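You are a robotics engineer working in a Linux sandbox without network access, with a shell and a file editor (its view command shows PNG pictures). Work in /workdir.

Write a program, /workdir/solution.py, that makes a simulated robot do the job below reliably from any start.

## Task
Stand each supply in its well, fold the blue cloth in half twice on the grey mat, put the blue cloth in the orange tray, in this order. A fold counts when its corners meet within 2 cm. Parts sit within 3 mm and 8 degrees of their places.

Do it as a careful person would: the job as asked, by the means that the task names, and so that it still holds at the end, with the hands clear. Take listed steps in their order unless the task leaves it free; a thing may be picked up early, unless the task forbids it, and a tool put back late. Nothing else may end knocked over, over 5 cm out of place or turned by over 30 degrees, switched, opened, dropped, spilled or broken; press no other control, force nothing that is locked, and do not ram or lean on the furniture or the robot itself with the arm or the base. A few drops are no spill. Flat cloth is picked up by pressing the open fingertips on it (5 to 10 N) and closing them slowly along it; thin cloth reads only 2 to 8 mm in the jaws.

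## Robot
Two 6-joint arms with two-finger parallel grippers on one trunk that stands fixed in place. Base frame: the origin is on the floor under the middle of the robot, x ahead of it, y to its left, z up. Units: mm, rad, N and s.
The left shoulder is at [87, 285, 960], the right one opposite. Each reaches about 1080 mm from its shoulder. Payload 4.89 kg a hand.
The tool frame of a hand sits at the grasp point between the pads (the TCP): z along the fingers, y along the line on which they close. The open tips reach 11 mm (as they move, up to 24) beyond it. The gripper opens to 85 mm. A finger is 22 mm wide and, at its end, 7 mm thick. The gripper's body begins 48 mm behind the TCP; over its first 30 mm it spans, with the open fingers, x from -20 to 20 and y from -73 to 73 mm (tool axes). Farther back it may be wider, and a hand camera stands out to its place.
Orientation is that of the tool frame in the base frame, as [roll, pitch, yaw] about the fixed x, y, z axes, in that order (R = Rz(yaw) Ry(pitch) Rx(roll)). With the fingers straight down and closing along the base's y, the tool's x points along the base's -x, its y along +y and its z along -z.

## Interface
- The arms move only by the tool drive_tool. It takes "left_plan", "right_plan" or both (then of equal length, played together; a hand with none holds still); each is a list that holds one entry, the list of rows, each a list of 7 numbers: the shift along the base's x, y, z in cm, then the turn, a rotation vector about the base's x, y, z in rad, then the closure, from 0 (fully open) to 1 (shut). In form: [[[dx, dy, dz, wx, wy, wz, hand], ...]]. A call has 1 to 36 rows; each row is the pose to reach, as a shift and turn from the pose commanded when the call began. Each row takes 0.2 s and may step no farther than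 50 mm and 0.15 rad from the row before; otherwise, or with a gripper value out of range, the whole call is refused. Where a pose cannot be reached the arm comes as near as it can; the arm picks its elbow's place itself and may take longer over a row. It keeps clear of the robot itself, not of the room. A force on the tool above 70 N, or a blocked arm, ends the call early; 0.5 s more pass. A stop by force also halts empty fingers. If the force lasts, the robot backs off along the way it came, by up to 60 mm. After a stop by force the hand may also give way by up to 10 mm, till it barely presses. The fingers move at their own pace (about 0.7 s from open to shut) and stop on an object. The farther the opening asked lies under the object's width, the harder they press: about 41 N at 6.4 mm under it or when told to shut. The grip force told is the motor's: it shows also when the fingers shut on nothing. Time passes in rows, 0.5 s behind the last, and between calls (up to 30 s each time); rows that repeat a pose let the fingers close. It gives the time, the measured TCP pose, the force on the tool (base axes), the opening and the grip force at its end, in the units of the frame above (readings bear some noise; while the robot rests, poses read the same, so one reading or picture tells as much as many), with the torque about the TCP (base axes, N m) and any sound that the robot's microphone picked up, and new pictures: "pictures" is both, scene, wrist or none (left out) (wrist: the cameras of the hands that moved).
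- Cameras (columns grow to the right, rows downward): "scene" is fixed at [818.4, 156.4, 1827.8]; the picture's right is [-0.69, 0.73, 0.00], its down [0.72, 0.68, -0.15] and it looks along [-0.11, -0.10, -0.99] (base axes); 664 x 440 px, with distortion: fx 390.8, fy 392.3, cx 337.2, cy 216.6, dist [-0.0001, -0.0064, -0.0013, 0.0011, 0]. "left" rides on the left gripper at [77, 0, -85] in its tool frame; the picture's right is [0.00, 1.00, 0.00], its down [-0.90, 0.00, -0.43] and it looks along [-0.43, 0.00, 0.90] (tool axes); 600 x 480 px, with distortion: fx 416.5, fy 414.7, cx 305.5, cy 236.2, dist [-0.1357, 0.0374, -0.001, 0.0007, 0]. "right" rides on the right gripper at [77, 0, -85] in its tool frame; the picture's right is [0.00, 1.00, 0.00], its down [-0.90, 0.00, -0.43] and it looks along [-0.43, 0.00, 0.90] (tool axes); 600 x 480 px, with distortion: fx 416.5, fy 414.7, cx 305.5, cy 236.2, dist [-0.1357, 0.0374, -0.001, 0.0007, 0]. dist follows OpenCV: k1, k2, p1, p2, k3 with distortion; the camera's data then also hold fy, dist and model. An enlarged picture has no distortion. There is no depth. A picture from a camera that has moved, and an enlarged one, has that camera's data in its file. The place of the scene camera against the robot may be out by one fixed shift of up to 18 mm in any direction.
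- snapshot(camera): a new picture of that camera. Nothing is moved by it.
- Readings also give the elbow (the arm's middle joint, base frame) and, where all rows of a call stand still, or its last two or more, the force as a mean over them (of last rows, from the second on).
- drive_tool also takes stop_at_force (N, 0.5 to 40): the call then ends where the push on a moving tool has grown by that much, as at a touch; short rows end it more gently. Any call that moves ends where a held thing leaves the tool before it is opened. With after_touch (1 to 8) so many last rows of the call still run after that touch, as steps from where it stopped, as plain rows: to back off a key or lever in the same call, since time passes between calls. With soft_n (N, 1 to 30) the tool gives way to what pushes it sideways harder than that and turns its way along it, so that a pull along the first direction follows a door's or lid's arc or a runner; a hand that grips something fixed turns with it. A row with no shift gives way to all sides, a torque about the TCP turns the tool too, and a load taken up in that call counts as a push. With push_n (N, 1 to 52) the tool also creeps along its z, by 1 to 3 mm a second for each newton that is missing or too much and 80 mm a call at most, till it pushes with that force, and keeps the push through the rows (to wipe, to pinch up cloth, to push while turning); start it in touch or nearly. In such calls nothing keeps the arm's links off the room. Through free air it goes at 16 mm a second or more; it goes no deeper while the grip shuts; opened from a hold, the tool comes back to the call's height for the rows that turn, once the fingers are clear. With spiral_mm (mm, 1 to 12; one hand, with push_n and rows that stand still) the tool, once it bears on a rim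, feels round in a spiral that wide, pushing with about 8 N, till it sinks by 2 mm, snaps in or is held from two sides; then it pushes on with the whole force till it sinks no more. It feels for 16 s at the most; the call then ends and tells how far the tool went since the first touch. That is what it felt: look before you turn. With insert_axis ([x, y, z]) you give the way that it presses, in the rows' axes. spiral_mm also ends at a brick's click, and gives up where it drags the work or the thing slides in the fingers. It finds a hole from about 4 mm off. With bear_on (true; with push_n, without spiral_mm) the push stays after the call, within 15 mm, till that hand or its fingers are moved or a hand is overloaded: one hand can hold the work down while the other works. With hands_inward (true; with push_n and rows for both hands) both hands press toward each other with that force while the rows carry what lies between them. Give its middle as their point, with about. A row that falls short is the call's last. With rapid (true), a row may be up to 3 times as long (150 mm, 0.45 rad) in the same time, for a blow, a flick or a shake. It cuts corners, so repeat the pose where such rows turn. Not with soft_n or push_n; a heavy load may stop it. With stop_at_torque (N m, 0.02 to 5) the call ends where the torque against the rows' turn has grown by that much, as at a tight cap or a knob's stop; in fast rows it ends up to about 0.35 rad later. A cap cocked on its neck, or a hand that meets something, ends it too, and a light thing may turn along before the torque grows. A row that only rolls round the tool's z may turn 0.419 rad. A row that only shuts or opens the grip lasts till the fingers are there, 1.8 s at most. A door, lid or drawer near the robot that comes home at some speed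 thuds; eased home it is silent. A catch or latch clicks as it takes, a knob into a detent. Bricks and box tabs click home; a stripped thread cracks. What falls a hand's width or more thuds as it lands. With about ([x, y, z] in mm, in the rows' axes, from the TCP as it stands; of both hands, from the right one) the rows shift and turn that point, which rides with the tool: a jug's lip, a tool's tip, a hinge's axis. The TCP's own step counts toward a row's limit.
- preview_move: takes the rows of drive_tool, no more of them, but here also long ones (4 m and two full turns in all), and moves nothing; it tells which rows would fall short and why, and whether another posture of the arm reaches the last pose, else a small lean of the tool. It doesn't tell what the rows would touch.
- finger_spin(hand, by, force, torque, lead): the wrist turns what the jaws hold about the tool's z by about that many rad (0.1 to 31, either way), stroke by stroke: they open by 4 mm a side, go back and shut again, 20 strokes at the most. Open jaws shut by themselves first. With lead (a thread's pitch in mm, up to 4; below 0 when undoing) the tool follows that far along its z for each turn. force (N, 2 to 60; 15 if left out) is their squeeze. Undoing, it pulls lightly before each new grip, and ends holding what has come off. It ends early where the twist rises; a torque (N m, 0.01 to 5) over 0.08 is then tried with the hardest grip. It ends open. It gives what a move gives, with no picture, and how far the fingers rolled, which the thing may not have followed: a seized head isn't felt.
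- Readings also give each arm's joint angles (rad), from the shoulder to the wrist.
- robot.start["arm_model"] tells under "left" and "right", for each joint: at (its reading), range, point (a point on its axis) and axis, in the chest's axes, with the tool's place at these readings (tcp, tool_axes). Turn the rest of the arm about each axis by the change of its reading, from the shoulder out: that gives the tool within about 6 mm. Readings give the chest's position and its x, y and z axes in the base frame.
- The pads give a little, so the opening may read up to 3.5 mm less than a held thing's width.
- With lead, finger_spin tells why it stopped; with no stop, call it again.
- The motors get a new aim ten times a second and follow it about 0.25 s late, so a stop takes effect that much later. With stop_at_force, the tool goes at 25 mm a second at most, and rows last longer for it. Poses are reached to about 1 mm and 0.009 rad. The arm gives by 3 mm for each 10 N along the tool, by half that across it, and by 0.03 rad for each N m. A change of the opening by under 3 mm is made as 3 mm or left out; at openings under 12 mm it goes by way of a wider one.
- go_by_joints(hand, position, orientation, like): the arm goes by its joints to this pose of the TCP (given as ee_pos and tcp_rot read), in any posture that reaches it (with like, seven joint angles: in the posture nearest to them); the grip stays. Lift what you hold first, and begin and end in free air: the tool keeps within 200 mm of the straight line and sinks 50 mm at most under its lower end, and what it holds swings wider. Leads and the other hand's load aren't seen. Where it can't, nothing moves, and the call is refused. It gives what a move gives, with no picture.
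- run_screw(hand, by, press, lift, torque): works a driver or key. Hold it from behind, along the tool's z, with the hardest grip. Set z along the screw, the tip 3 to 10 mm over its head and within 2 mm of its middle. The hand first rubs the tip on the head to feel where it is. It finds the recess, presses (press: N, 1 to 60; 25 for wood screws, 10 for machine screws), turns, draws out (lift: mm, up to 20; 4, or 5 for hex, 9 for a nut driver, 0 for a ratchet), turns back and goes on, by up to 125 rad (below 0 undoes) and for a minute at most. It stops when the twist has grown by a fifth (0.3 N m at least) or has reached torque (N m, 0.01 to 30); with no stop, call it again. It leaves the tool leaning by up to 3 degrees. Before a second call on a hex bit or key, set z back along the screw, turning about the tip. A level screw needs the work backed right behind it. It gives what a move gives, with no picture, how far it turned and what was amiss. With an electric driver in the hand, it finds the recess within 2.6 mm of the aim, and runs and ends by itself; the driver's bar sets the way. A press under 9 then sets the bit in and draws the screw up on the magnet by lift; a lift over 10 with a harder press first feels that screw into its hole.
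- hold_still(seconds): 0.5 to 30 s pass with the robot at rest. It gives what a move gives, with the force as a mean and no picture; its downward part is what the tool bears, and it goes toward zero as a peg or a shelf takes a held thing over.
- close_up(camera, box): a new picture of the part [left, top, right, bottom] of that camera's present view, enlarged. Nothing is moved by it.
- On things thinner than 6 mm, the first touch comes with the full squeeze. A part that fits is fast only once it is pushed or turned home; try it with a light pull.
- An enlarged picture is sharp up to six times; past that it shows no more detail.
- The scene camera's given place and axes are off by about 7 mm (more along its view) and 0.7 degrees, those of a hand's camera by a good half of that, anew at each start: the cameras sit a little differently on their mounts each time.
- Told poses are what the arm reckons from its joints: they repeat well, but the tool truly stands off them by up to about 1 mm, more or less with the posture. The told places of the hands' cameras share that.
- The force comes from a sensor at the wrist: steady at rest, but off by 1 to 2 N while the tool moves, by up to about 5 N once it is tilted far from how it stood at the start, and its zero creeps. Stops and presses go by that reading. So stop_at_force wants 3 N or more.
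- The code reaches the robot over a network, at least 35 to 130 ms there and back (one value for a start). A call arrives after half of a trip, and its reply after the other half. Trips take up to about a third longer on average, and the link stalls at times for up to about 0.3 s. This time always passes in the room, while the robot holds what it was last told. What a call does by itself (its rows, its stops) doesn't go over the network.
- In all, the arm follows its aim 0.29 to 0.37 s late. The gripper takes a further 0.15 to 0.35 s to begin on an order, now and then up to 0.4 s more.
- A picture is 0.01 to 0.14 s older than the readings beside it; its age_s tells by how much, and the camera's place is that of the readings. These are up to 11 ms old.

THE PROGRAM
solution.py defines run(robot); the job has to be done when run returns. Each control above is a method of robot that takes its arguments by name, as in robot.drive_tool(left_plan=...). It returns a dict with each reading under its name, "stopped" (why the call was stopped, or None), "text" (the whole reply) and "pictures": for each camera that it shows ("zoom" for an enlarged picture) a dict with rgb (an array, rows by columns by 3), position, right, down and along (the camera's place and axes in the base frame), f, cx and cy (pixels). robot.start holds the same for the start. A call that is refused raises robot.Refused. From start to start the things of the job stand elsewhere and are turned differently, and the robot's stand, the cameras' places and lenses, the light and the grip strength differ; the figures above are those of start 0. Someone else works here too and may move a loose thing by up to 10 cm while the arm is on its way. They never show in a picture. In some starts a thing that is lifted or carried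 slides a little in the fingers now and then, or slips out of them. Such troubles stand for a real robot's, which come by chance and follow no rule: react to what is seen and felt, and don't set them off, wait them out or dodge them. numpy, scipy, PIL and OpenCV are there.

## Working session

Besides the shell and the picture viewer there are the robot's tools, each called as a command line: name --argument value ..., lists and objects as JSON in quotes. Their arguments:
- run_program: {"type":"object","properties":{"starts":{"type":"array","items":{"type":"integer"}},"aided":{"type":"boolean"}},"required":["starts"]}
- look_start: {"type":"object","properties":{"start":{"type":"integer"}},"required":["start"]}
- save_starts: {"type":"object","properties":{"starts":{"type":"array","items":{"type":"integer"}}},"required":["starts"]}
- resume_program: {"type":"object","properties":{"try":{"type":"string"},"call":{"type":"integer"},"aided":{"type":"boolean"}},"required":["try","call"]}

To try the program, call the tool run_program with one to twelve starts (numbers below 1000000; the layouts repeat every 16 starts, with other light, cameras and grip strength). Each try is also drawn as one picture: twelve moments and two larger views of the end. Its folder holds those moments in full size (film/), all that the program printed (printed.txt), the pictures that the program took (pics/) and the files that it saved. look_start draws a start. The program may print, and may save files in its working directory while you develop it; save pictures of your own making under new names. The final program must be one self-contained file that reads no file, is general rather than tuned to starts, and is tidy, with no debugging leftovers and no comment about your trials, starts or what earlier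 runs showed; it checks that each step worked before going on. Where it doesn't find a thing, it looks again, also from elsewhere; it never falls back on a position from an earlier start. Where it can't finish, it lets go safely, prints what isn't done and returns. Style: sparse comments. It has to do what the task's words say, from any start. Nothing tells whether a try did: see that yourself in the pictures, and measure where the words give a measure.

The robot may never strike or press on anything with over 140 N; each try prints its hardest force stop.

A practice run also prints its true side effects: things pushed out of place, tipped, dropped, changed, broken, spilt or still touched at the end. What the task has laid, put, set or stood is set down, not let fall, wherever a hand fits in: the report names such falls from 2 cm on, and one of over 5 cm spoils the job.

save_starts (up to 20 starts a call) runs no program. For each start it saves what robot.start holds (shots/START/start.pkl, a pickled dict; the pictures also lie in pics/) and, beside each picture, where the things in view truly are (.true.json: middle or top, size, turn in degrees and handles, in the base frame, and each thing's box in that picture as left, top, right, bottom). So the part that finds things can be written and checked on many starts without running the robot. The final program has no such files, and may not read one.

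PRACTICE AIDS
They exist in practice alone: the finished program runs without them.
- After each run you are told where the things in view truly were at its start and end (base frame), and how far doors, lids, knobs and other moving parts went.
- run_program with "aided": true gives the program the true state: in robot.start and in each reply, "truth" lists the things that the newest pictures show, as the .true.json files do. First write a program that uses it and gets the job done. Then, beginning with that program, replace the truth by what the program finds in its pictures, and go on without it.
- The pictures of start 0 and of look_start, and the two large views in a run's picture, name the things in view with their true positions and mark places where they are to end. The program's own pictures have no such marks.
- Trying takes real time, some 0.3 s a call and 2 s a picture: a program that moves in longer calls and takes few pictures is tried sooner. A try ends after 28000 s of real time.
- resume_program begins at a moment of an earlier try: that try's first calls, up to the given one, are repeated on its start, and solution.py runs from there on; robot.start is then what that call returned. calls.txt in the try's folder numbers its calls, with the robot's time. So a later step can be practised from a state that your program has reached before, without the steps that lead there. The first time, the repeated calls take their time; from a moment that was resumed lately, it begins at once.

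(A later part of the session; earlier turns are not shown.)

run_program --starts '[0,1,4,5,7,11,14,15]'

```text
start 0: the program ran to its end; ended at 49 s after 36 calls; force stops 0; side effects: none; picture: runs/010_start0/film.png
truly, at the start (base frame, mm): glue stick middle [796.0, 233.0, 784.0], turned -140.0 degrees; small alcohol bottle middle [713.0, 355.0, 792.0], turned -173.0 degrees; grease pot middle [834.0, 333.0, 768.0], turned -11.0 degrees; dust brush middle [747.0, 413.0, 779.0], turned -75.0 degrees; scouring block middle [739.0, 298.0, 770.0], turned -80.0 degrees; blue cloth middle [824.0, -6.0, 763.0], its own corners [[841.0, 119.0, 757.0], [834.0, 20.0, 743.0], [895.0, -69.0, 765.0], [726.0, 4.0, 743.0]], 31% lying open; grey mat top [865.0, 0.0, 742.0], turned -90.0 degrees; care tray top [850.0, -320.0, 744.0], turned -90.0 degrees
truly, at the end (base frame, mm): glue stick middle [796.0, 233.0, 784.0], turned -140.0 degrees; small alcohol bottle middle [713.0, 355.0, 792.0], turned -173.0 degrees; grease pot middle [834.0, 333.0, 768.0], turned -11.0 degrees; dust brush middle [747.0, 413.0, 779.0], turned -75.0 degrees; scouring block middle [739.0, 298.0, 770.0], turned -80.0 degrees; blue cloth middle [824.0, -6.0, 763.0], its own corners [[841.0, 119.0, 757.0], [834.0, 20.0, 743.0], [895.0, -69.0, 765.0], [726.0, 4.0, 743.0]], 31% lying open; grey mat top [865.0, 0.0, 742.0], turned -90.0 degrees; care tray top [850.0, -320.0, 744.0], turned -90.0 degrees

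start 1: the program ran to its end; ended at 50 s after 36 calls; force stops 0; side effects: none; picture: runs/010_start1/film.png
truly, at the start (base frame, mm): glue stick middle [794.0, 115.0, 784.0], turned 122.0 degrees; small alcohol bottle middle [672.0, 215.0, 792.0], turned 138.0 degrees; grease pot middle [664.0, 287.0, 768.0], turned -35.0 degrees; dust brush middle [751.0, 188.0, 779.0], turned -66.0 degrees; scouring block middle [697.0, 140.0, 770.0], turned 72.0 degrees; blue cloth middle [818.0, -71.0, 761.0], its own corners [[837.0, 34.0, 743.0], [848.0, -62.0, 743.0], [885.0, -140.0, 743.0], [724.0, -72.0, 743.0]], 30% lying open; grey mat top [815.0, -100.0, 742.0], turned -90.0 degrees; care tray top [800.0, -420.0, 744.0], turned -90.0 degrees; orange tray middle [800.0, -420.0, 751.0], turned -90.0 degrees
truly, at the end (base frame, mm): glue stick middle [794.0, 115.0, 784.0], turned 122.0 degrees; small alcohol bottle middle [672.0, 215.0, 792.0], turned 138.0 degrees; grease pot middle [664.0, 287.0, 768.0], turned -35.0 degrees; dust brush middle [751.0, 188.0, 779.0], turned -66.0 degrees; scouring block middle [697.0, 140.0, 770.0], turned 72.0 degrees; blue cloth middle [818.0, -71.0, 761.0], its own corners [[837.0, 34.0, 743.0], [848.0, -62.0, 743.0], [885.0, -140.0, 743.0], [724.0, -72.0, 743.0]], 30% lying open; grey mat top [815.0, -100.0, 742.0], turned -90.0 degrees; care tray top [800.0, -420.0, 744.0], turned -90.0 degrees; orange tray middle [800.0, -420.0, 751.0], turned -90.0 degrees

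start 4: the program ran to its end; ended at 45 s after 30 calls; force stops 0; side effects: none; picture: runs/010_start4/film.png
truly, at the start (base frame, mm): glue stick middle [947.0, -231.0, 784.0], turned -8.0 degrees; small alcohol bottle middle [741.0, -318.0, 792.0], turned -26.0 degrees; grease pot middle [693.0, -275.0, 768.0], turned 82.0 degrees; dust brush middle [826.0, -261.0, 779.0], turned -168.0 degrees; scouring block middle [874.0, -82.0, 770.0], turned -144.0 degrees; blue cloth middle [601.0, -594.0, 759.0], its own corners [[692.0, -513.0, 743.0], [635.0, -599.0, 743.0], [606.0, -702.0, 746.0], [533.0, -524.0, 743.0]], 33% lying open; grey mat top [576.0, -576.0, 742.0], turned -135.0 degrees; care tray top [339.0, -792.0, 744.0], turned -135.0 degrees; orange tray middle [339.0, -792.0, 751.0], turned -135.0 degrees
truly, at the end (base frame, mm): glue stick middle [947.0, -231.0, 784.0], turned -8.0 degrees; small alcohol bottle middle [741.0, -318.0, 792.0], turned -26.0 degrees; grease pot middle [693.0, -275.0, 768.0], turned 82.0 degrees; dust brush middle [826.0, -261.0, 779.0], turned -168.0 degrees; scouring block middle [874.0, -82.0, 770.0], turned -144.0 degrees; blue cloth middle [601.0, -594.0, 759.0], its own corners [[692.0, -513.0, 743.0], [635.0, -599.0, 743.0], [606.0, -702.0, 746.0], [533.0, -524.0, 743.0]], 33% lying open; grey mat top [576.0, -576.0, 742.0], turned -135.0 degrees; care tray top [339.0, -792.0, 744.0], turned -135.0 degrees

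start 5: the program ran to its end; ended at 41 s after 30 calls; force stops 0; side effects: none; picture: runs/010_start5/film.png
truly, at the start (base frame, mm): glue stick middle [771.0, 306.0, 784.0], turned 52.0 degrees; small alcohol bottle middle [735.0, 197.0, 793.0], turned -2.0 degrees; grease pot middle [708.0, 483.0, 768.0], turned -30.0 degrees; dust brush middle [827.0, 461.0, 779.0], turned -52.0 degrees; scouring block middle [696.0, 377.0, 770.0], turned 158.0 degrees; blue cloth middle [908.0, -4.0, 760.0], its own corners [[872.0, 100.0, 743.0], [911.0, 12.0, 743.0], [1003.0, -34.0, 743.0], [819.0, -42.0, 743.0]], 31% lying open; grey mat top [865.0, 0.0, 742.0], turned -90.0 degrees; care tray top [850.0, -320.0, 744.0], turned -90.0 degrees
truly, at the end (base frame, mm): glue stick middle [771.0, 306.0, 784.0], turned 52.0 degrees; small alcohol bottle middle [735.0, 197.0, 793.0], turned -2.0 degrees; grease pot middle [708.0, 483.0, 768.0], turned -30.0 degrees; dust brush middle [827.0, 461.0, 779.0], turned -52.0 degrees; scouring block middle [696.0, 377.0, 770.0], turned 158.0 degrees; blue cloth middle [908.0, -4.0, 760.0], its own corners [[872.0, 100.0, 743.0], [911.0, 12.0, 743.0], [1003.0, -34.0, 743.0], [819.0, -42.0, 743.0]], 31% lying open; grey mat top [865.0, 0.0, 742.0], turned -90.0 degrees; care tray top [850.0, -320.0, 744.0], turned -90.0 degrees

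start 7: the program ran to its end; ended at 48 s after 36 calls; force stops 0; side effects: none; picture: runs/010_start7/film.png
truly, at the start (base frame, mm): glue stick middle [852.0, 297.0, 784.0], turned 159.0 degrees; small alcohol bottle middle [743.0, 312.0, 792.0], turned 167.0 degrees; grease pot middle [729.0, 189.0, 768.0], turned 4.0 degrees; dust brush middle [691.0, 273.0, 779.0], turned -114.0 degrees; scouring block middle [757.0, 388.0, 770.0], turned 93.0 degrees; blue cloth middle [865.0, -102.0, 759.0], its own corners [[881.0, 14.0, 744.0], [892.0, -81.0, 743.0], [944.0, -158.0, 743.0], [764.0, -114.0, 743.0]], 32% lying open; grey mat top [865.0, -100.0, 742.0], turned -90.0 degrees; care tray top [850.0, -420.0, 744.0], turned -90.0 degrees; orange tray middle [850.0, -420.0, 751.0], turned -90.0 degrees
truly, at the end (base frame, mm): glue stick middle [852.0, 297.0, 784.0], turned 159.0 degrees; small alcohol bottle middle [743.0, 312.0, 792.0], turned 167.0 degrees; grease pot middle [729.0, 189.0, 768.0], turned 4.0 degrees; dust brush middle [691.0, 273.0, 779.0], turned -114.0 degrees; scouring block middle [757.0, 388.0, 770.0], turned 93.0 degrees; blue cloth middle [865.0, -102.0, 759.0], its own corners [[881.0, 14.0, 744.0], [892.0, -81.0, 743.0], [944.0, -158.0, 743.0], [764.0, -114.0, 743.0]], 32% lying open; care tray top [850.0, -420.0, 744.0], turned -90.0 degrees

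start 11: the program ran to its end; ended at 48 s after 36 calls; force stops 0; side effects: none; picture: runs/010_start11/film.png
truly, at the start (base frame, mm): glue stick middle [798.0, 350.0, 784.0], turned 110.0 degrees; small alcohol bottle middle [763.0, 197.0, 792.0], turned 157.0 degrees; grease pot middle [651.0, 201.0, 768.0], turned 49.0 degrees; dust brush middle [636.0, 254.0, 779.0], turned -105.0 degrees; scouring block middle [670.0, 357.0, 770.0], turned 136.0 degrees; blue cloth middle [866.0, -179.0, 760.0], its own corners [[856.0, -70.0, 752.0], [832.0, -152.0, 743.0], [940.0, -272.0, 753.0], [782.0, -162.0, 743.0]], 34% lying open; grey mat top [815.0, -150.0, 742.0], turned -90.0 degrees; care tray top [800.0, -470.0, 744.0], turned -90.0 degrees; orange tray middle [800.0, -470.0, 751.0], turned -90.0 degrees
truly, at the end (base frame, mm): glue stick middle [798.0, 350.0, 784.0], turned 110.0 degrees; small alcohol bottle middle [763.0, 197.0, 792.0], turned 157.0 degrees; grease pot middle [651.0, 201.0, 768.0], turned 49.0 degrees; dust brush middle [636.0, 254.0, 779.0], turned -105.0 degrees; scouring block middle [670.0, 357.0, 770.0], turned 136.0 degrees; blue cloth middle [866.0, -179.0, 760.0], its own corners [[856.0, -70.0, 752.0], [832.0, -152.0, 743.0], [940.0, -272.0, 753.0], [782.0, -162.0, 743.0]], 34% lying open; grey mat top [815.0, -150.0, 742.0], turned -90.0 degrees; care tray top [800.0, -470.0, 744.0], turned -90.0 degrees; orange tray middle [800.0, -470.0, 751.0], turned -90.0 degrees

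start 14: the program ran to its end; ended at 49 s after 33 calls; force stops 0; side effects: none; picture: runs/010_start14/film.png
truly, at the start (base frame, mm): glue stick middle [708.0, 268.0, 784.0], turned 149.0 degrees; small alcohol bottle middle [743.0, 350.0, 792.0], turned 128.0 degrees; grease pot middle [633.0, 201.0, 768.0], turned 135.0 degrees; dust brush middle [754.0, 402.0, 779.0], turned -92.0 degrees; scouring block middle [638.0, 325.0, 770.0], turned -11.0 degrees; blue cloth middle [827.0, 24.0, 760.0], its own corners [[838.0, 137.0, 744.0], [839.0, 51.0, 743.0], [913.0, -40.0, 743.0], [756.0, -18.0, 743.0]], 33% lying open; grey mat top [815.0, 0.0, 742.0], turned -90.0 degrees; care tray top [800.0, -320.0, 744.0], turned -90.0 degrees; orange tray middle [800.0, -320.0, 751.0], turned -90.0 degrees
truly, at the end (base frame, mm): glue stick middle [708.0, 268.0, 784.0], turned 149.0 degrees; small alcohol bottle middle [743.0, 350.0, 792.0], turned 128.0 degrees; grease pot middle [633.0, 201.0, 768.0], turned 135.0 degrees; dust brush middle [754.0, 402.0, 779.0], turned -92.0 degrees; scouring block middle [638.0, 325.0, 770.0], turned -11.0 degrees; blue cloth middle [827.0, 24.0, 760.0], its own corners [[838.0, 137.0, 744.0], [839.0, 51.0, 743.0], [913.0, -40.0, 743.0], [756.0, -18.0, 743.0]], 33% lying open; grey mat top [815.0, 0.0, 742.0], turned -90.0 degrees; care tray top [800.0, -320.0, 744.0], turned -90.0 degrees

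start 15: the program ran to its end; ended at 49 s after 36 calls; force stops 0; side effects: none; picture: runs/010_start15/film.png
truly, at the start (base frame, mm): glue stick middle [806.0, 561.0, 784.0], turned 32.0 degrees; small alcohol bottle middle [760.0, 321.0, 792.0], turned 116.0 degrees; grease pot middle [662.0, 326.0, 768.0], turned -140.0 degrees; dust brush middle [734.0, 387.0, 779.0], turned -81.0 degrees; scouring block middle [724.0, 594.0, 770.0], turned 3.0 degrees; blue cloth middle [800.0, 70.0, 760.0], its own corners [[870.0, 169.0, 743.0], [819.0, 89.0, 743.0], [870.0, -8.0, 743.0], [696.0, 70.0, 743.0]], 34% lying open; grey mat top [815.0, 50.0, 742.0], turned -90.0 degrees; care tray top [800.0, -270.0, 744.0], turned -90.0 degrees
truly, at the end (base frame, mm): glue stick middle [806.0, 561.0, 784.0], turned 32.0 degrees; small alcohol bottle middle [760.0, 321.0, 792.0], turned 116.0 degrees; grease pot middle [662.0, 326.0, 768.0], turned -140.0 degrees; dust brush middle [734.0, 387.0, 779.0], turned -81.0 degrees; scouring block middle [724.0, 594.0, 770.0], turned 3.0 degrees; blue cloth middle [800.0, 70.0, 760.0], its own corners [[870.0, 169.0, 743.0], [819.0, 89.0, 743.0], [870.0, -8.0, 743.0], [696.0, 70.0, 743.0]], 34% lying open; grey mat top [815.0, 50.0, 742.0], turned -90.0 degrees; care tray top [800.0, -270.0, 744.0], turned -90.0 degrees
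```

```bash
cd /workdir; for s in 0 1 4 5 7 11 14 15; do echo == $s; cat runs/010_start$s/log.txt | sed -E 's/\{.*//' | grep -v touch | cut -c1-120; done
```

```text
== 0
[11] mat [866.156   2.918 739.52    0.    175.04  179.95 ] 0.06 
[42] mat [866.165   1.091 740.129   0.003 175.182 180.179] 0.13 
[55|38.7] push: R(711.6 -159.1 742.8;0.00 0.00 -0.00) F(-1.0 -0.5 4.7) w0.0 
[70|48.7] end: L(880.0 331.5 915.6;0.00 -0.03 -0.00) F(0.5 0.2 1.1) w85.2 R(489.5 -420.2 1038.0;0.00 -0.00 0.00) F(-0.3 
== 1
[11] mat [ 813.086 -100.739  739.303   -0.005  175.36   180.294] 0.06 
[44] mat [815.788 -99.278 742.391   0.005 174.903 179.902] 0.13 
[57|39.1] push: R(661.8 -259.8 741.6;0.00 0.00 -0.00) F(-1.4 -0.6 4.8) w0.0 
[73|50.0] end: L(829.2 231.2 917.9;0.00 -0.02 0.00) F(-0.8 0.4 0.0) w85.3 R(489.7 -419.6 1037.9;0.00 -0.00 0.00) F(-0.3 
== 4
[13] mat [ 574.745 -577.157  740.841   -0.781  175.056  180.209] 0.05 
[34] mat [ 576.454 -576.187  741.441   -0.784  175.734  180.814] 0.06 
[47|33.1] push: R(353.4 -580.0 742.2;-0.79 -0.04 0.03) F(-0.4 0.4 3.3) w0.0 
[63|44.9] end: L(489.8 420.4 1040.1;-0.00 -0.00 -0.00) F(-0.2 0.0 0.2) w85.2 R(820.6 -353.6 915.9;-0.78 -0.02 0.02) F(0.
== 5
[11] mat [863.082   2.397 738.684   0.001 175.05  180.009] 0.06 
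[30] mat [865.142  -1.477 741.305  -0.009 174.301 179.311] 0.08 
[43|29.9] push: R(708.2 -159.4 741.9;-0.01 -0.00 -0.00) F(-0.5 -0.5 4.4) w0.0 
[57|40.3] end: L(883.7 328.4 917.0;-0.00 -0.02 0.00) F(-1.0 -0.4 -0.3) w85.3 R(490.1 -420.1 1037.6;-0.01 -0.00 0.00) F(0
== 7
[12] mat [862.655 -99.054 744.58   -0.003 175.255 180.236] 0.06 
[39] mat [ 864.329 -100.468  744.692    0.001  173.979  179.103] 0.24 
[53|36.6] push: R(709.4 -260.5 741.6;0.00 0.00 -0.00) F(-1.1 0.0 4.6) w0.0 
[70|47.5] end: L(879.3 229.5 920.1;0.01 -0.02 -0.00) F(0.0 1.0 0.1) w85.1 R(490.1 -419.7 1038.1;0.00 0.00 -0.00) F(0.5 -
== 11
[10] mat [ 813.332 -151.665  739.413   -0.001  175.044  179.945] 0.06 
[42] mat [ 815.425 -150.563  739.733   -0.     174.875  179.89 ] 0.11 
[54|37.4] push: R(661.1 -310.2 741.9;-0.00 -0.00 -0.00) F(-1.1 -0.1 4.5) w0.0 
[68|47.5] end: L(830.7 179.3 915.3;-0.00 -0.03 -0.00) F(-0.4 -0.6 0.4) w85.1 R(489.5 -419.8 1037.5;0.00 0.00 -0.00) F(0.
== 14
[11] mat [818.819   1.509 739.421  -0.004 174.945 180.027] 0.06 
[41] mat [815.901  -1.579 736.924  -0.009 175.571 180.545] 0.08 
[55|38.4] push: R(659.3 -159.9 741.9;-0.01 0.00 0.00) F(0.0 -0.2 3.9) w0.0 
[70|48.8] end: L(834.1 328.3 912.4;-0.01 -0.03 -0.00) F(-0.7 0.2 0.1) w85.2 R(489.7 -420.3 1038.5;-0.01 -0.00 -0.01) F(0
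== 15
[11] mat [814.274  45.885 741.188  -0.002 175.302 180.169] 0.05 
[43] mat [815.401  50.125 738.197   0.004 176.118 181.072] 0.17 
[56|39.6] push: R(661.1 -110.5 741.0;0.00 -0.00 0.00) F(-0.8 -0.2 3.3) w0.0 
[71|49.1] end: L(829.3 380.9 914.0;0.00 -0.03 0.00) F(-0.5 0.0 0.6) w85.0 R(489.8 -419.1 1038.9;0.00 -0.00 0.00) F(-0.1 
```

```bash
cd /workdir && ls && ls src && cat build.sh && cat src/a_base.py
```

```text
__pycache__
build.sh
mont.py
pics
runs
shots
solution.py
src
start0
view
a_base.py
b_plan.py
c_room.py
dbg.py
exp.py
kin_test.py
logwrap.py
off.py
old_base.py
old_dbg.py
#!/bin/bash
cd /workdir/src && cat "$@" > ../solution.py && python3 -m py_compile ../solution.py && date
"""Stands the supplies in their wells, folds the cloth twice on the mat and lays it in the tray.

A pose is six numbers: the point between the shut fingertips, the yaw (the hand camera sits behind
that direction) and the lean, a level vector toward which the fingers tip.
"""
from collections import namedtuple
from itertools import combinations, permutations, product

import cv2
import numpy as np
from scipy import ndimage, optimize
from scipy.spatial.distance import cdist
from scipy.spatial.transform import Rotation as Rot

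HANDS = ("left", "right")
OTHER = {"left": "right", "right": "left"}
FULL_OPENING = 85.0
TIP = 24.0
CAMERA_PLACE = np.array([77.0, 0.0, -85.0])
CAMERA_TILT = 0.445


class Failure(Exception):
    pass


# ---------------------------------------------------------------- geometry

def norm(v):
    return float(np.linalg.norm(v))


def unit(v):
    return np.asarray(v, float) / max(norm(v), 1e-9)


def heading(v):
    return float(np.arctan2(v[1], v[0]))


def along(angle):
    return np.array([np.cos(angle), np.sin(angle)])


def across(v):
    return np.array([-v[1], v[0]])


def turned(v, angle):
    return v[0] * along(angle) + v[1] * across(along(angle))


def wrap(angle, period=2 * np.pi):
    return (angle + period / 2) % period - period / 2


def at(xy, z):
    xy = np.asarray(xy, float)
    return np.concatenate([xy[..., :2], np.broadcast_to(z, xy.shape[:-1])[..., None]], -1)


def make_pose(point, yaw, lean=(0.0, 0.0)):
    return np.array([*point, yaw, *lean], float)


def shifted(pose, shift):
    return pose + np.r_[shift, np.zeros(6 - len(shift))]


def raised(pose, height):
    return shifted(pose, [0.0, 0.0, height])


def tool_frame(pose):
    """TCP and tool axes of a pose."""
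    lean = cv2.Rodrigues(np.array([pose[5], -pose[4], 0.0]))[0]
    c, s = along(pose[3])
    axes = lean @ np.array([[-c, -s, 0.0], [-s, c, 0.0], [0.0, 0.0, -1.0]])
    return pose[:3] - TIP * axes[:, 2], axes


def tip_retreat(opening):
    """How far the opened fingertips stand behind the shut ones."""
    return 57.15 - np.sqrt(57.15 ** 2 - (opening / 2 - 5.9) ** 2)


class View:
    """One picture with its camera; error is the shift and turn of the camera on its mount."""

    def __init__(self, picture, camera, error=np.zeros(6)):
        self.picture, self.camera = picture, camera
        self.rgb = np.ascontiguousarray(picture["rgb"])
        axes = np.array([picture[k] for k in ("right", "down", "along")], float)
        self.pos = np.array(picture["position"], float) + error[:3] @ axes
        self.axes = cv2.Rodrigues(np.array(error[3:], float))[0] @ axes
        self.f = np.array([picture["f"], picture.get("fy", picture["f"])], float)
        self.c = np.array([picture["cx"], picture["cy"]], float)
        self.dist = np.array(picture.get("dist", np.zeros(5)), float)
        self.size = np.array(self.rgb.shape[1::-1])

    def project(self, points):
        q = (np.asarray(points, float) - self.pos) @ self.axes.T
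        depth = np.maximum(q[..., 2], 1.0)
        x, y = q[..., 0] / depth, q[..., 1] / depth
        k1, k2, p1, p2, k3 = self.dist
        r = np.minimum(x * x + y * y, 1.5)
        gain = 1 + r * (k1 + r * (k2 + r * k3))
        u = x * gain + 2 * p1 * x * y + p2 * (r + 2 * x * x)
        v = y * gain + 2 * p2 * x * y + p1 * (r + 2 * y * y)
        return np.stack([u, v], -1) * self.f + self.c

    def rays(self, pixels):
        pixels = np.asarray(pixels, float)
        flat = ((pixels - self.c) / self.f).reshape(-1, 1, 2)
        if self.dist.any():
            flat = cv2.undistortPoints(flat, np.eye(3), self.dist)
        rays = np.c_[flat[:, 0], np.ones(len(flat))] @ self.axes
        return rays.reshape(pixels.shape[:-1] + (3,))

    def on_level(self, pixels, z):
        rays = self.rays(pixels)
        return (self.pos + rays * ((z - self.pos[2]) / rays[..., 2:]))[..., :2]

    def shows(self, points, margin=3):
        pixels = self.project(points)
        return ((pixels >= margin) & (pixels < self.size - margin)).all(-1)

    def sample(self, points, image=None):
        """The picture at a two-dimensional array of points; zero outside it."""
        pixels = np.clip(self.project(points), -9, 9999).astype(np.float32)
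        image = (self.rgb if image is None else image).astype(np.float32)
        return cv2.remap(image, pixels[..., 0], pixels[..., 1], cv2.INTER_LINEAR)


class Grid:
    """A square map of a level plane."""

    def __init__(self, centre, half, step, angle=0.0):
        self.step = step
        self.axes = np.array([along(angle), across(along(angle))])
        self.origin = np.asarray(centre, float)[:2] - half * self.axes.sum(0)
        count = int(2 * half / step) + 1
        self.points = self.place(np.stack(np.meshgrid(np.arange(count), np.arange(count)), -1))

    def place(self, cells):
        return self.origin + np.asarray(cells, float) * self.step @ self.axes

    def cell(self, xy):
        return (np.asarray(xy, float)[..., :2] - self.origin) @ self.axes.T / self.step


# ---------------------------------------------------------------- the robot

class Arm:
    """What one arm can reach, and the room that it takes."""

    def __init__(self, start, hand):
        model = start["arm_model"][hand]
        point, axis, tcp = (np.array(model[k], float) for k in ("point", "axis", "tcp"))
        side = axis[1]
        self.base = np.array(start["chest position"]) + point[0] @ np.array(start["chest axes"])
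        self.offset = (tcp - point[0]) @ side
        self.upper, self.fore = (norm(np.cross(point[j] - point[i], side)) for i, j in ((1, 3), (3, 4)))
        self.wrist = abs((point[6] - point[5]) @ axis[5])
        self.tool = abs((tcp - point[5]) @ axis[6])

    def wrist_frame(self, pos, axes):
        z = axes[:, 2]
        centre = pos - self.tool * z - self.base
        turn = heading(centre) - np.arcsin(np.clip(self.offset / norm(centre[:2]), -1, 1))
        side = np.array([-np.sin(turn), np.cos(turn), 0.0])
        ahead = unit([-z[2] * side[1], z[2] * side[0], z[0] * side[1] - z[1] * side[0]])
        return centre - self.wrist * ahead - self.offset * side, side, ahead, turn

    def unwound(self, pose):
        """The same pose with its yaw inside the last joint's range."""
        turn = self.wrist_frame(*tool_frame(pose))[3]
        return make_pose(pose[:3], turn + wrap(pose[3] - turn), pose[4:])

    def spare(self, pose):
        """Margin to the arm's limits, about in mm."""
        pos, axes = tool_frame(pose)
        wrist, side, ahead, turn = self.wrist_frame(pos, axes)
        roll = np.arctan2(-axes[:, 1] @ ahead, -axes[:, 0] @ ahead)
        roll = pose[3] - turn + wrap(roll - pose[3] + turn)
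        return min(self.upper + self.fore - norm(wrist), norm(wrist) - 200,
                   200 * (2.95 - abs(roll)), 500 * (0.92 - abs(axes[:, 2] @ side)))

    def balls(self, pose):
        """Rows of centre and radius; the last nine are the fingers."""
        pos, axes = tool_frame(pose)
        wrist, side, ahead, _ = self.wrist_frame(pos, axes)
        far = min(norm(wrist), self.upper + self.fore - 1)
        out = (self.upper ** 2 - self.fore ** 2 + far ** 2) / (2 * far)
        w = unit(wrist)
        over = np.array([-w[2] * side[1], w[2] * side[0], w[0] * side[1] - w[1] * side[0]])
        elbow = w * out + over * np.sqrt(max(self.upper ** 2 - out ** 2, 0))
        inward = self.offset * side
        arm = np.array([(inward, elbow + inward), (elbow - 0.3 * inward, elbow + 1.1 * inward), (elbow, wrist),
                        (wrist - 0.15 * inward, wrist + inward),
                        (wrist + inward - 20 * ahead, wrist + inward + self.wrist * ahead)]) + self.base
        hand = np.array([((0, 0, -self.tool - 20), (0, 0, -85)), ((-45, 0, -130), (85, 0, -100)),
                         ((0, -45, -65), (0, 45, -65)), ((0, 0, -50), (0, 0, 5))]) @ axes.T + pos
        ends = np.vstack([arm, hand])
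        part = np.linspace(0, 1, 9)[:, None]
        centres = ends[:, :1] * (1 - part) + ends[:, 1:] * part
        return np.c_[centres.reshape(-1, 3), np.repeat([62, 64, 46, 48, 48, 48, 30, 26, 20], 9)]


def gap(one, other):
    return float((cdist(one[:, :3], other[:, :3]) - one[:, 3:] - other[:, 3]).min())


class Body:
    """Motion in absolute poses, readings and pictures."""

    def __init__(self, robot):
        self.robot = robot
        self.state = robot.start
        self.arm = {h: Arm(robot.start, h) for h in HANDS}
        self.aim = {h: self.pose(h) for h in HANDS}
        self.opening = {h: min(self.width(h), FULL_OPENING) for h in HANDS}
        self.error = {camera: np.zeros(6) for camera in HANDS + ("scene",)}

    def pose(self, hand):
        axes = Rot.from_euler("xyz", self.state[hand + "_tcp_rot"]).as_matrix()
        z = axes[:, 2]
        lean = unit(z[:2]) * np.arctan2(norm(z[:2]), -z[2])
        yaw = heading(Rot.from_rotvec([-lean[1], lean[0], 0.0]).apply(-axes[:, 0]))
        return self.arm[hand].unwound(make_pose(np.array(self.state[hand + "_ee_pos"]) + TIP * z, yaw, lean))

    def width(self, hand):
        return self.state[hand + "_gripper_width"]

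    def force(self, hand):
        return np.array(self.state[hand + "_ft_force"], float)

    def play(self, poses, openings, **options):
        """Runs one row for each pose and opening; tells why it stopped early, if it did."""
        count = len(next(iter(poses.values())))
        for first in range(0, count, 36):
            last = min(first + 36, count)
            call = dict(options)
            for hand in poses:
                pos, axes = tool_frame(self.aim[hand])
                rows = []
                for pose, opening in zip(poses[hand][first:last], openings[hand][first:last]):
                    to, to_axes = tool_frame(pose)
                    row = (*(to - pos) / 10, *Rot.from_matrix(to_axes @ axes.T).as_rotvec(),
                           np.clip(1 - opening / FULL_OPENING, 0, 1))
                    rows.append([float(v) for v in row])
                call[hand + "_plan"] = [rows]
            self.state = self.robot.drive_tool(**call)
            stopped = self.state["stopped"] or ("out of reach" if "out of reach" in self.state["text"] else None)
            for hand in poses:
                self.opening[hand] = openings[hand][last - 1]
                yielded = stopped or "push_n" in options or "soft_n" in options
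                self.aim[hand] = self.pose(hand) if yielded else poses[hand][last - 1]
            if stopped:
                return stopped
        return None

    def follow(self, *frames, speed=220.0, opening=None, dwell=0, **options):
        """Moves through frames, each a pose for the same one or two hands."""
        poses = {h: [self.aim[h]] for h in frames[0]}
        for frame in frames:
            steps = {h: frame[h] - poses[h][-1] for h in poses}
            seconds = max(max(norm(s[:3]) / speed, (abs(s[3]) + norm(s[4:])) / 0.68) for s in steps.values())
            count = max(1, int(np.ceil(5 * seconds)))
            for hand, step in steps.items():
                poses[hand] += [frame[hand] - step * k / count for k in reversed(range(count))]
        poses = {h: rows[1:] + rows[-1:] * dwell for h, rows in poses.items()}
        openings = {h: [self.opening[h] if opening is None else opening] * len(poses[h]) for h in poses}
        return self.play(poses, openings, **options)

    def move(self, hand, *poses, **options):
        return self.follow(*({hand: pose} for pose in poses), **options)

    def grip(self, hands, *openings, **options):
        return self.play({h: [self.aim[h]] * len(openings) for h in hands}, {h: openings for h in hands}, **options)

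    def look(self, camera):
        return View(self.robot.snapshot(camera=camera)["pictures"][camera], camera, self.error[camera])

    def enlarge(self, view, points):
        """A close-up of the part of a camera's present view that holds the points."""
        pixels = view.project(points)
        low, high = pixels.min(0), pixels.max(0)
        half = view.size * np.clip(((high - low) / view.size).max(), 1 / 6, 1) / 2
        centre = np.clip((low + high) / 2, half, view.size - half)
        box = [int(round(v)) for v in (*(centre - half), *(centre + half))]
        picture = self.robot.close_up(camera=view.camera, box=box)["pictures"]["zoom"]
        return View(picture, view.camera, self.error[view.camera])
```

```bash
cd /workdir && cat src/b_plan.py src/c_room.py
```

```text
# ---------------------------------------------------------------- planning

# Where a hand is wanted. With level, both fingertips stay equally high; lean is only a liking.
Wish = namedtuple("Wish", "point yaw level lean", defaults=(False, (0.0, 0.0)))
FREE_LEANS = [np.zeros(2)] + [r * along(a) for r in (0.14, 0.28, 0.42, 0.56, 0.7) for a in np.arange(10) * np.pi / 5]


class Planner:
    """Finds leans and ways that are in reach and keep clear of the table, the things and the other arm."""

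    def __init__(self, body, table):
        self.body = body
        self.table = table
        self.things = np.zeros((0, 4))

    def clear(self, hand, pose, spare=12.0):
        """The arm's balls if it can take the pose, else None."""
        arm = self.body.arm[hand]
        if arm.spare(pose) < spare:
            return None
        balls = arm.balls(pose)
        if (balls[:-9, 2] - balls[:-9, 3]).min() < self.table + 25:
            return None
        return None if len(self.things) and gap(balls, self.things) < 0 else balls

    def choices(self, hand, wish, before):
        if wish.level:
            leans = [s * along(wish.yaw) for s in np.arange(-7, 8) * 0.09]
        else:
            leans = [lean + wish.lean for lean in FREE_LEANS]
        found = []
        for lean in leans:
            pose = make_pose(wish.point, wish.yaw, lean)
            balls = self.clear(hand, pose)
            if balls is not None:
                cost = norm(lean - wish.lean) ** 2 * (3 if wish.level else 1)
                found.append((cost + (0 if before is None else 0.5 * norm(lean - before[4:]) ** 2), pose, balls))
        return found

    def frame(self, wishes, before=None):
        """The cheapest poses for the wishes, with their cost."""
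        lists = [self.choices(h, wishes[h], before and before[h]) if h in wishes
                 else [(0.0, None, self.body.arm[h].balls(self.body.aim[h]))] for h in HANDS]
        for pair in sorted(product(*lists), key=lambda pair: pair[0][0] + pair[1][0])[:600]:
            if gap(pair[0][2], pair[1][2]) > 14:
                poses = {h: choice[1] for h, choice in zip(HANDS, pair) if h in wishes}
                if before is None or self.passable(before, poses):
                    return pair[0][0] + pair[1][0], poses
        return np.inf, None

    def frames(self, steps, before=None, limit=np.inf):
        total, frames = 0.0, []
        for wishes in steps:
            cost, before = self.frame(wishes, before)
            total += cost
            if total >= limit:
                return np.inf, None
            frames.append(before)
        return total, frames

    def passable(self, start, end):
        start, end = {**self.body.aim, **start}, {**self.body.aim, **end}
        count = int(max(norm((end[h] - start[h]) * [1, 1, 1, 120, 250, 250]) for h in HANDS) / 35) + 2
        least = min(6.0, gap(*(self.body.arm[h].balls(start[h]) for h in HANDS)))
        for part in np.arange(1, count) / count:
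            balls = [self.clear(h, start[h] + (end[h] - start[h]) * part, 4.0) for h in HANDS]
            if any(b is None for b in balls) or gap(*balls) < least:
                return False
        return True

    def travel(self, goal, opening=None):
        """Takes empty hands to the goal: straight if that is clear, else higher up or one by one."""
        start = {h: self.body.aim[h] for h in goal}
        high = [{h: raised(f[h], max(0.0, self.table + 190 - f[h][2])) for h in goal} for f in (start, goal)]
        routes = [[goal], [high[1], goal], [high[0], goal], high + [goal]]
        routes += [[high[0], {**high[0], h: high[1][h]}, high[1], goal] for h in goal]
        drawn = {h: self.drawn_back(h) for h in goal}
        routes += [[high[0], {**high[0], h: drawn[h]}, drawn, {**drawn, k: high[1][k]}, high[1], goal]
                   for h in goal for k in goal]
        for route in routes:
            if all(self.passable(a, b) for a, b in zip([start] + route, route)):
                return not self.body.follow(*route, opening=opening, dwell=1)
        return False

    def drawn_back(self, hand):
        return make_pose(self.body.arm[hand].base + [430.0, 0.0, 80.0], 0.0)

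    def camera_pose(self, hand, target, bearing, slant, distance, above=0.0, roll=0.0):
        """A pose from which the hand camera sees the target, that angle above the picture's middle."""
        sight = at(along(bearing) * np.sin(slant), -np.cos(slant))
        pose = make_pose(np.zeros(3), bearing, along(bearing) * (slant + above - CAMERA_TILT))
        axes = tool_frame(pose)[1]
        pose[:3] = target - distance * sight - axes @ CAMERA_PLACE + TIP * axes[:, 2]
        return self.body.arm[hand].unwound(pose)


# ---------------------------------------------------------------- the bench

USUAL_TABLE_HEIGHT = 740.0
MAT_HALF = np.array([175.0, 180.0])
MAT_THICKNESS = 2.0


def balanced(rgb, white):
    """Shares of red, green and blue, with the given colour as neutral."""
    rgb = (np.asarray(rgb, np.float32) + 2) / (white + 2)
    return rgb / rgb.sum(-1, keepdims=True)


def blobs(mask, least=1):
    """The mask's connected parts, largest first."""
    count, labels, stats, _ = cv2.connectedComponentsWithStats(mask.astype(np.uint8))
    order = sorted(range(1, count), key=lambda i: -stats[i, cv2.CC_STAT_AREA])
    return [labels == i for i in order if stats[i, cv2.CC_STAT_AREA] >= least]


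def find_mat(view, z):
    """Middle and direction of the dark square on the light table."""
    centre = view.on_level(view.c, z)
    best = (0.0, None, None)
    for angle in heading(centre) + np.radians(np.arange(-45, 45, 2.0)):
        grid = Grid(centre, 750, 5.0, angle)
        grey = np.log(view.sample(at(grid.points, z)).min(-1) + 10)
        sides = []
        for axis, sign in product((0, 1), (1, -1)):
            rise = np.roll(grey, -2 * sign, 1 - axis) - np.roll(grey, 2 * sign, 1 - axis)
            rise = ndimage.uniform_filter1d(np.clip(rise, -0.3, 0.6), 64, axis)
            sides.append(np.roll(rise, -sign * int(MAT_HALF[axis] / grid.step), 1 - axis))
        score = cv2.blur(np.mean(sides, 0), (3, 3))
        row, column = np.unravel_index(score.argmax(), score.shape)
        if score[row, column] > best[0]:
            best = (score[row, column], grid.points[row, column], angle)
    score, middle, angle = best
    if score < 0.36:
        return None
    return middle, heading(middle) + wrap(angle - heading(middle), np.pi / 2)


def mat_edges(view, middle, angle, z, search):
    """Pixels on each side of the mat, as {side: pixels}."""
    found = {}
    out = np.arange(-search - 6, search + 6.1, 0.5)
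    spots = np.linspace(-160, 160, 41)
    for side in range(4):
        normal = along(angle + side * np.pi / 2)
        foot = middle + normal * MAT_HALF[side % 2] + np.outer(spots, across(normal))
        points = at(foot[:, None] + out[:, None] * normal, z)
        rgb = sum(view.sample(points + at(across(normal) * k, 0)) for k in (-2, -1, 0, 1, 2)) / 5
        grey = ndimage.gaussian_filter1d(rgb.mean(-1), 2.5, axis=1)
        rise = np.gradient(grey, axis=1)
        peak = 12 + rise[:, 12:-12].argmax(1)
        rows = np.arange(len(spots))
        inner, outer = rgb[rows, peak - 11], rgb[rows, peak + 11]
        ratio = outer.mean(1) / (inner.mean(1) + 1)
        good = (ratio > 1.45) & (ratio < 3.2) & (abs(balanced(inner, outer) - 1 / 3).max(1) < 0.06)
        good &= view.shows(points[rows, peak - 11]) & view.shows(points[rows, peak + 11])
        a, b, c = (rise[rows, peak + k] for k in (-1, 0, 1))
        offset = out[peak] + np.clip(0.25 * (a - c) / np.minimum(a - 2 * b + c, -1e-6), -0.5, 0.5)
        agree = np.zeros(len(spots), bool)
        for i, j in combinations(np.flatnonzero(good)[::2], 2):
            line = offset[i] + (offset[j] - offset[i]) * (spots - spots[i]) / (spots[j] - spots[i])
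            near = good & (abs(offset - line) < 0.9)
            agree = near if near.sum() > agree.sum() else agree
        if agree.sum() >= 9:
            found[side] = view.project(at(foot + offset[:, None] * normal, z))[agree]
    return found


def adjust(views, mat, height_doubt):
    """Fits the mat (x, y, z, angle, half sides) and each camera's mounting error to the mat's edges."""
    cameras = sorted({view.camera for view in views})
    doubt = [60.0, 60.0, height_doubt, 0.1, 1.0, 1.0]
    for camera in cameras:
        doubt += [14.0] * 3 + [0.012] * 3 if camera == "scene" else [3.5] * 3 + [0.006] * 3
    doubt = np.array(doubt)
    first = np.r_[mat, np.zeros(6 * len(cameras))]

    def unpack(x):
        values = first + x * doubt
        errors = dict(zip(cameras, values[6:].reshape(-1, 6)))
        return values[:6], errors, [View(v.picture, v.camera, errors[v.camera]) for v in views]

    def misses(x):
        fit, _, moved = unpack(x)
        return np.concatenate([
            (view.on_level(pixels, fit[2]) - fit[:2]) @ along(fit[3] + side * np.pi / 2) - fit[4 + side % 2]
            for view, sides in zip(moved, edges) for side, pixels in sides.items()])

    x = np.zeros(len(first))
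    for search in (34, 10, 4):
        fit, _, moved = unpack(x)
        edges = [mat_edges(view, fit[:2], fit[3], fit[2], search) for view in moved]
        if not any(edges):
            raise Failure("the mat's edges are not visible")
        x = optimize.least_squares(lambda x: np.r_[misses(x) / 0.8, x], x, loss="soft_l1", f_scale=2.0).x
    return unpack(x)[:2] + (float(np.median(abs(misses(x)))),)


class Bench:
    """Where the mat and the table are, and from where they are watched."""

    def __init__(self, body):
        self.body = body
        self.plan = Planner(body, USUAL_TABLE_HEIGHT)
        self.z = USUAL_TABLE_HEIGHT + MAT_THICKNESS
        self.scene = body.look("scene")
        found = find_mat(self.scene, self.z)
        if found is None:
            self.plan.travel({h: self.plan.drawn_back(h) for h in HANDS})
            self.scene = body.look("scene")
            found = find_mat(self.scene, self.z)
        if found is None:
            raise Failure("the mat was not found")
        self.middle, self.angle = found
        self.posts = self.lookouts()

    @property
    def table(self):
        return self.z - MAT_THICKNESS

    def square(self, centre, half, z):
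        return at([centre + turned(np.multiply(s, half), self.angle) for s in product((-1, 1), repeat=2)], z)

    def shade(self, balls, points):
        """The share of the points that the balls hide from the scene camera."""
        sights = points - self.scene.pos
        sights /= np.linalg.norm(sights, axis=1, keepdims=True)
        centres = balls[:, :3] - self.scene.pos
        apart = (centres ** 2).sum(1) - (sights @ centres.T) ** 2
        return float((apart < (balls[:, 3] + 15) ** 2).any(1).mean())

    def lookouts(self):
        """A pose for each hand that looks at the mat without hiding it."""
        area = at(Grid(self.middle, 210, 35.0, self.angle).points.reshape(-1, 2), self.z)
        lists = []
        for hand in HANDS:
            arm = self.body.arm[hand]
            straight = heading(self.middle - arm.base[:2]) + 0.3 * np.sign(arm.offset)
            found = []
            for swing, slant in product(np.arange(-5, 6) * 0.2, (0.5, 0.62, 0.75)):
                pose = self.plan.camera_pose(hand, at(self.middle, self.z), straight + swing, slant, 490, 0.1)
                balls = self.plan.clear(hand, pose, 25)
                if balls is not None:
                    found.append((30 * self.shade(balls, area) + swing ** 2 + 2 * slant, pose, balls))
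            lists.append(found)
        for pair in sorted(product(*lists), key=lambda pair: pair[0][0] + pair[1][0]):
            if gap(pair[0][2], pair[1][2]) > 110:
                return {h: choice[1] for h, choice in zip(HANDS, pair)}
        raise Failure("the hands cannot look at the mat")

    def stand_back(self):
        if not self.plan.travel(self.posts, FULL_OPENING) and not self.plan.travel(self.posts, FULL_OPENING):
            raise Failure("the arms cannot get clear")

    def calibrate(self):
        """Views the mat from several sides and corrects the cameras by it."""
        body, plan = self.body, self.plan
        self.stand_back()
        views = [body.look(h) for h in HANDS] + [body.enlarge(self.scene, self.square(self.middle, 195, self.z))]
        self.refit(views, 40.0)
        for hand in HANDS:
            for swings in ((1.9, 1.6, 1.3, 1.0, 0.7, 0.4), (-1.9, -1.6, -1.3, -1.0, -0.7, -0.4)):
                for swing, slant in product(swings, (0.35, 0.2, 0.5)):
                    target = at(self.middle - 40 * along(self.angle), self.z)
                    pose = plan.camera_pose(hand, target, self.posts[hand][3] + swing, slant, 400, 0.05)
                    balls = plan.clear(hand, pose)
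                    other = body.arm[OTHER[hand]].balls(body.aim[OTHER[hand]])
                    if balls is not None and gap(balls, other) > 40 and plan.travel({hand: pose}):
                        body.grip([hand], FULL_OPENING)
                        views.append(body.look(hand))
                        break
            self.stand_back()
        self.views = views
        self.refit(views, 40.0)

    def refit(self, views, height_doubt):
        mat, errors, miss = adjust(views, np.r_[self.middle, self.z, self.angle, MAT_HALF], height_doubt)
        note("mat", mat, miss, errors)
        if miss > 1.0:
            raise Failure("the cameras do not agree on the mat")
        self.middle, self.z, self.angle = mat[:2], mat[2], mat[3]
        self.plan.table = self.table
        self.body.error.update(errors)
        self.scene = View(self.scene.picture, "scene", errors["scene"])
```

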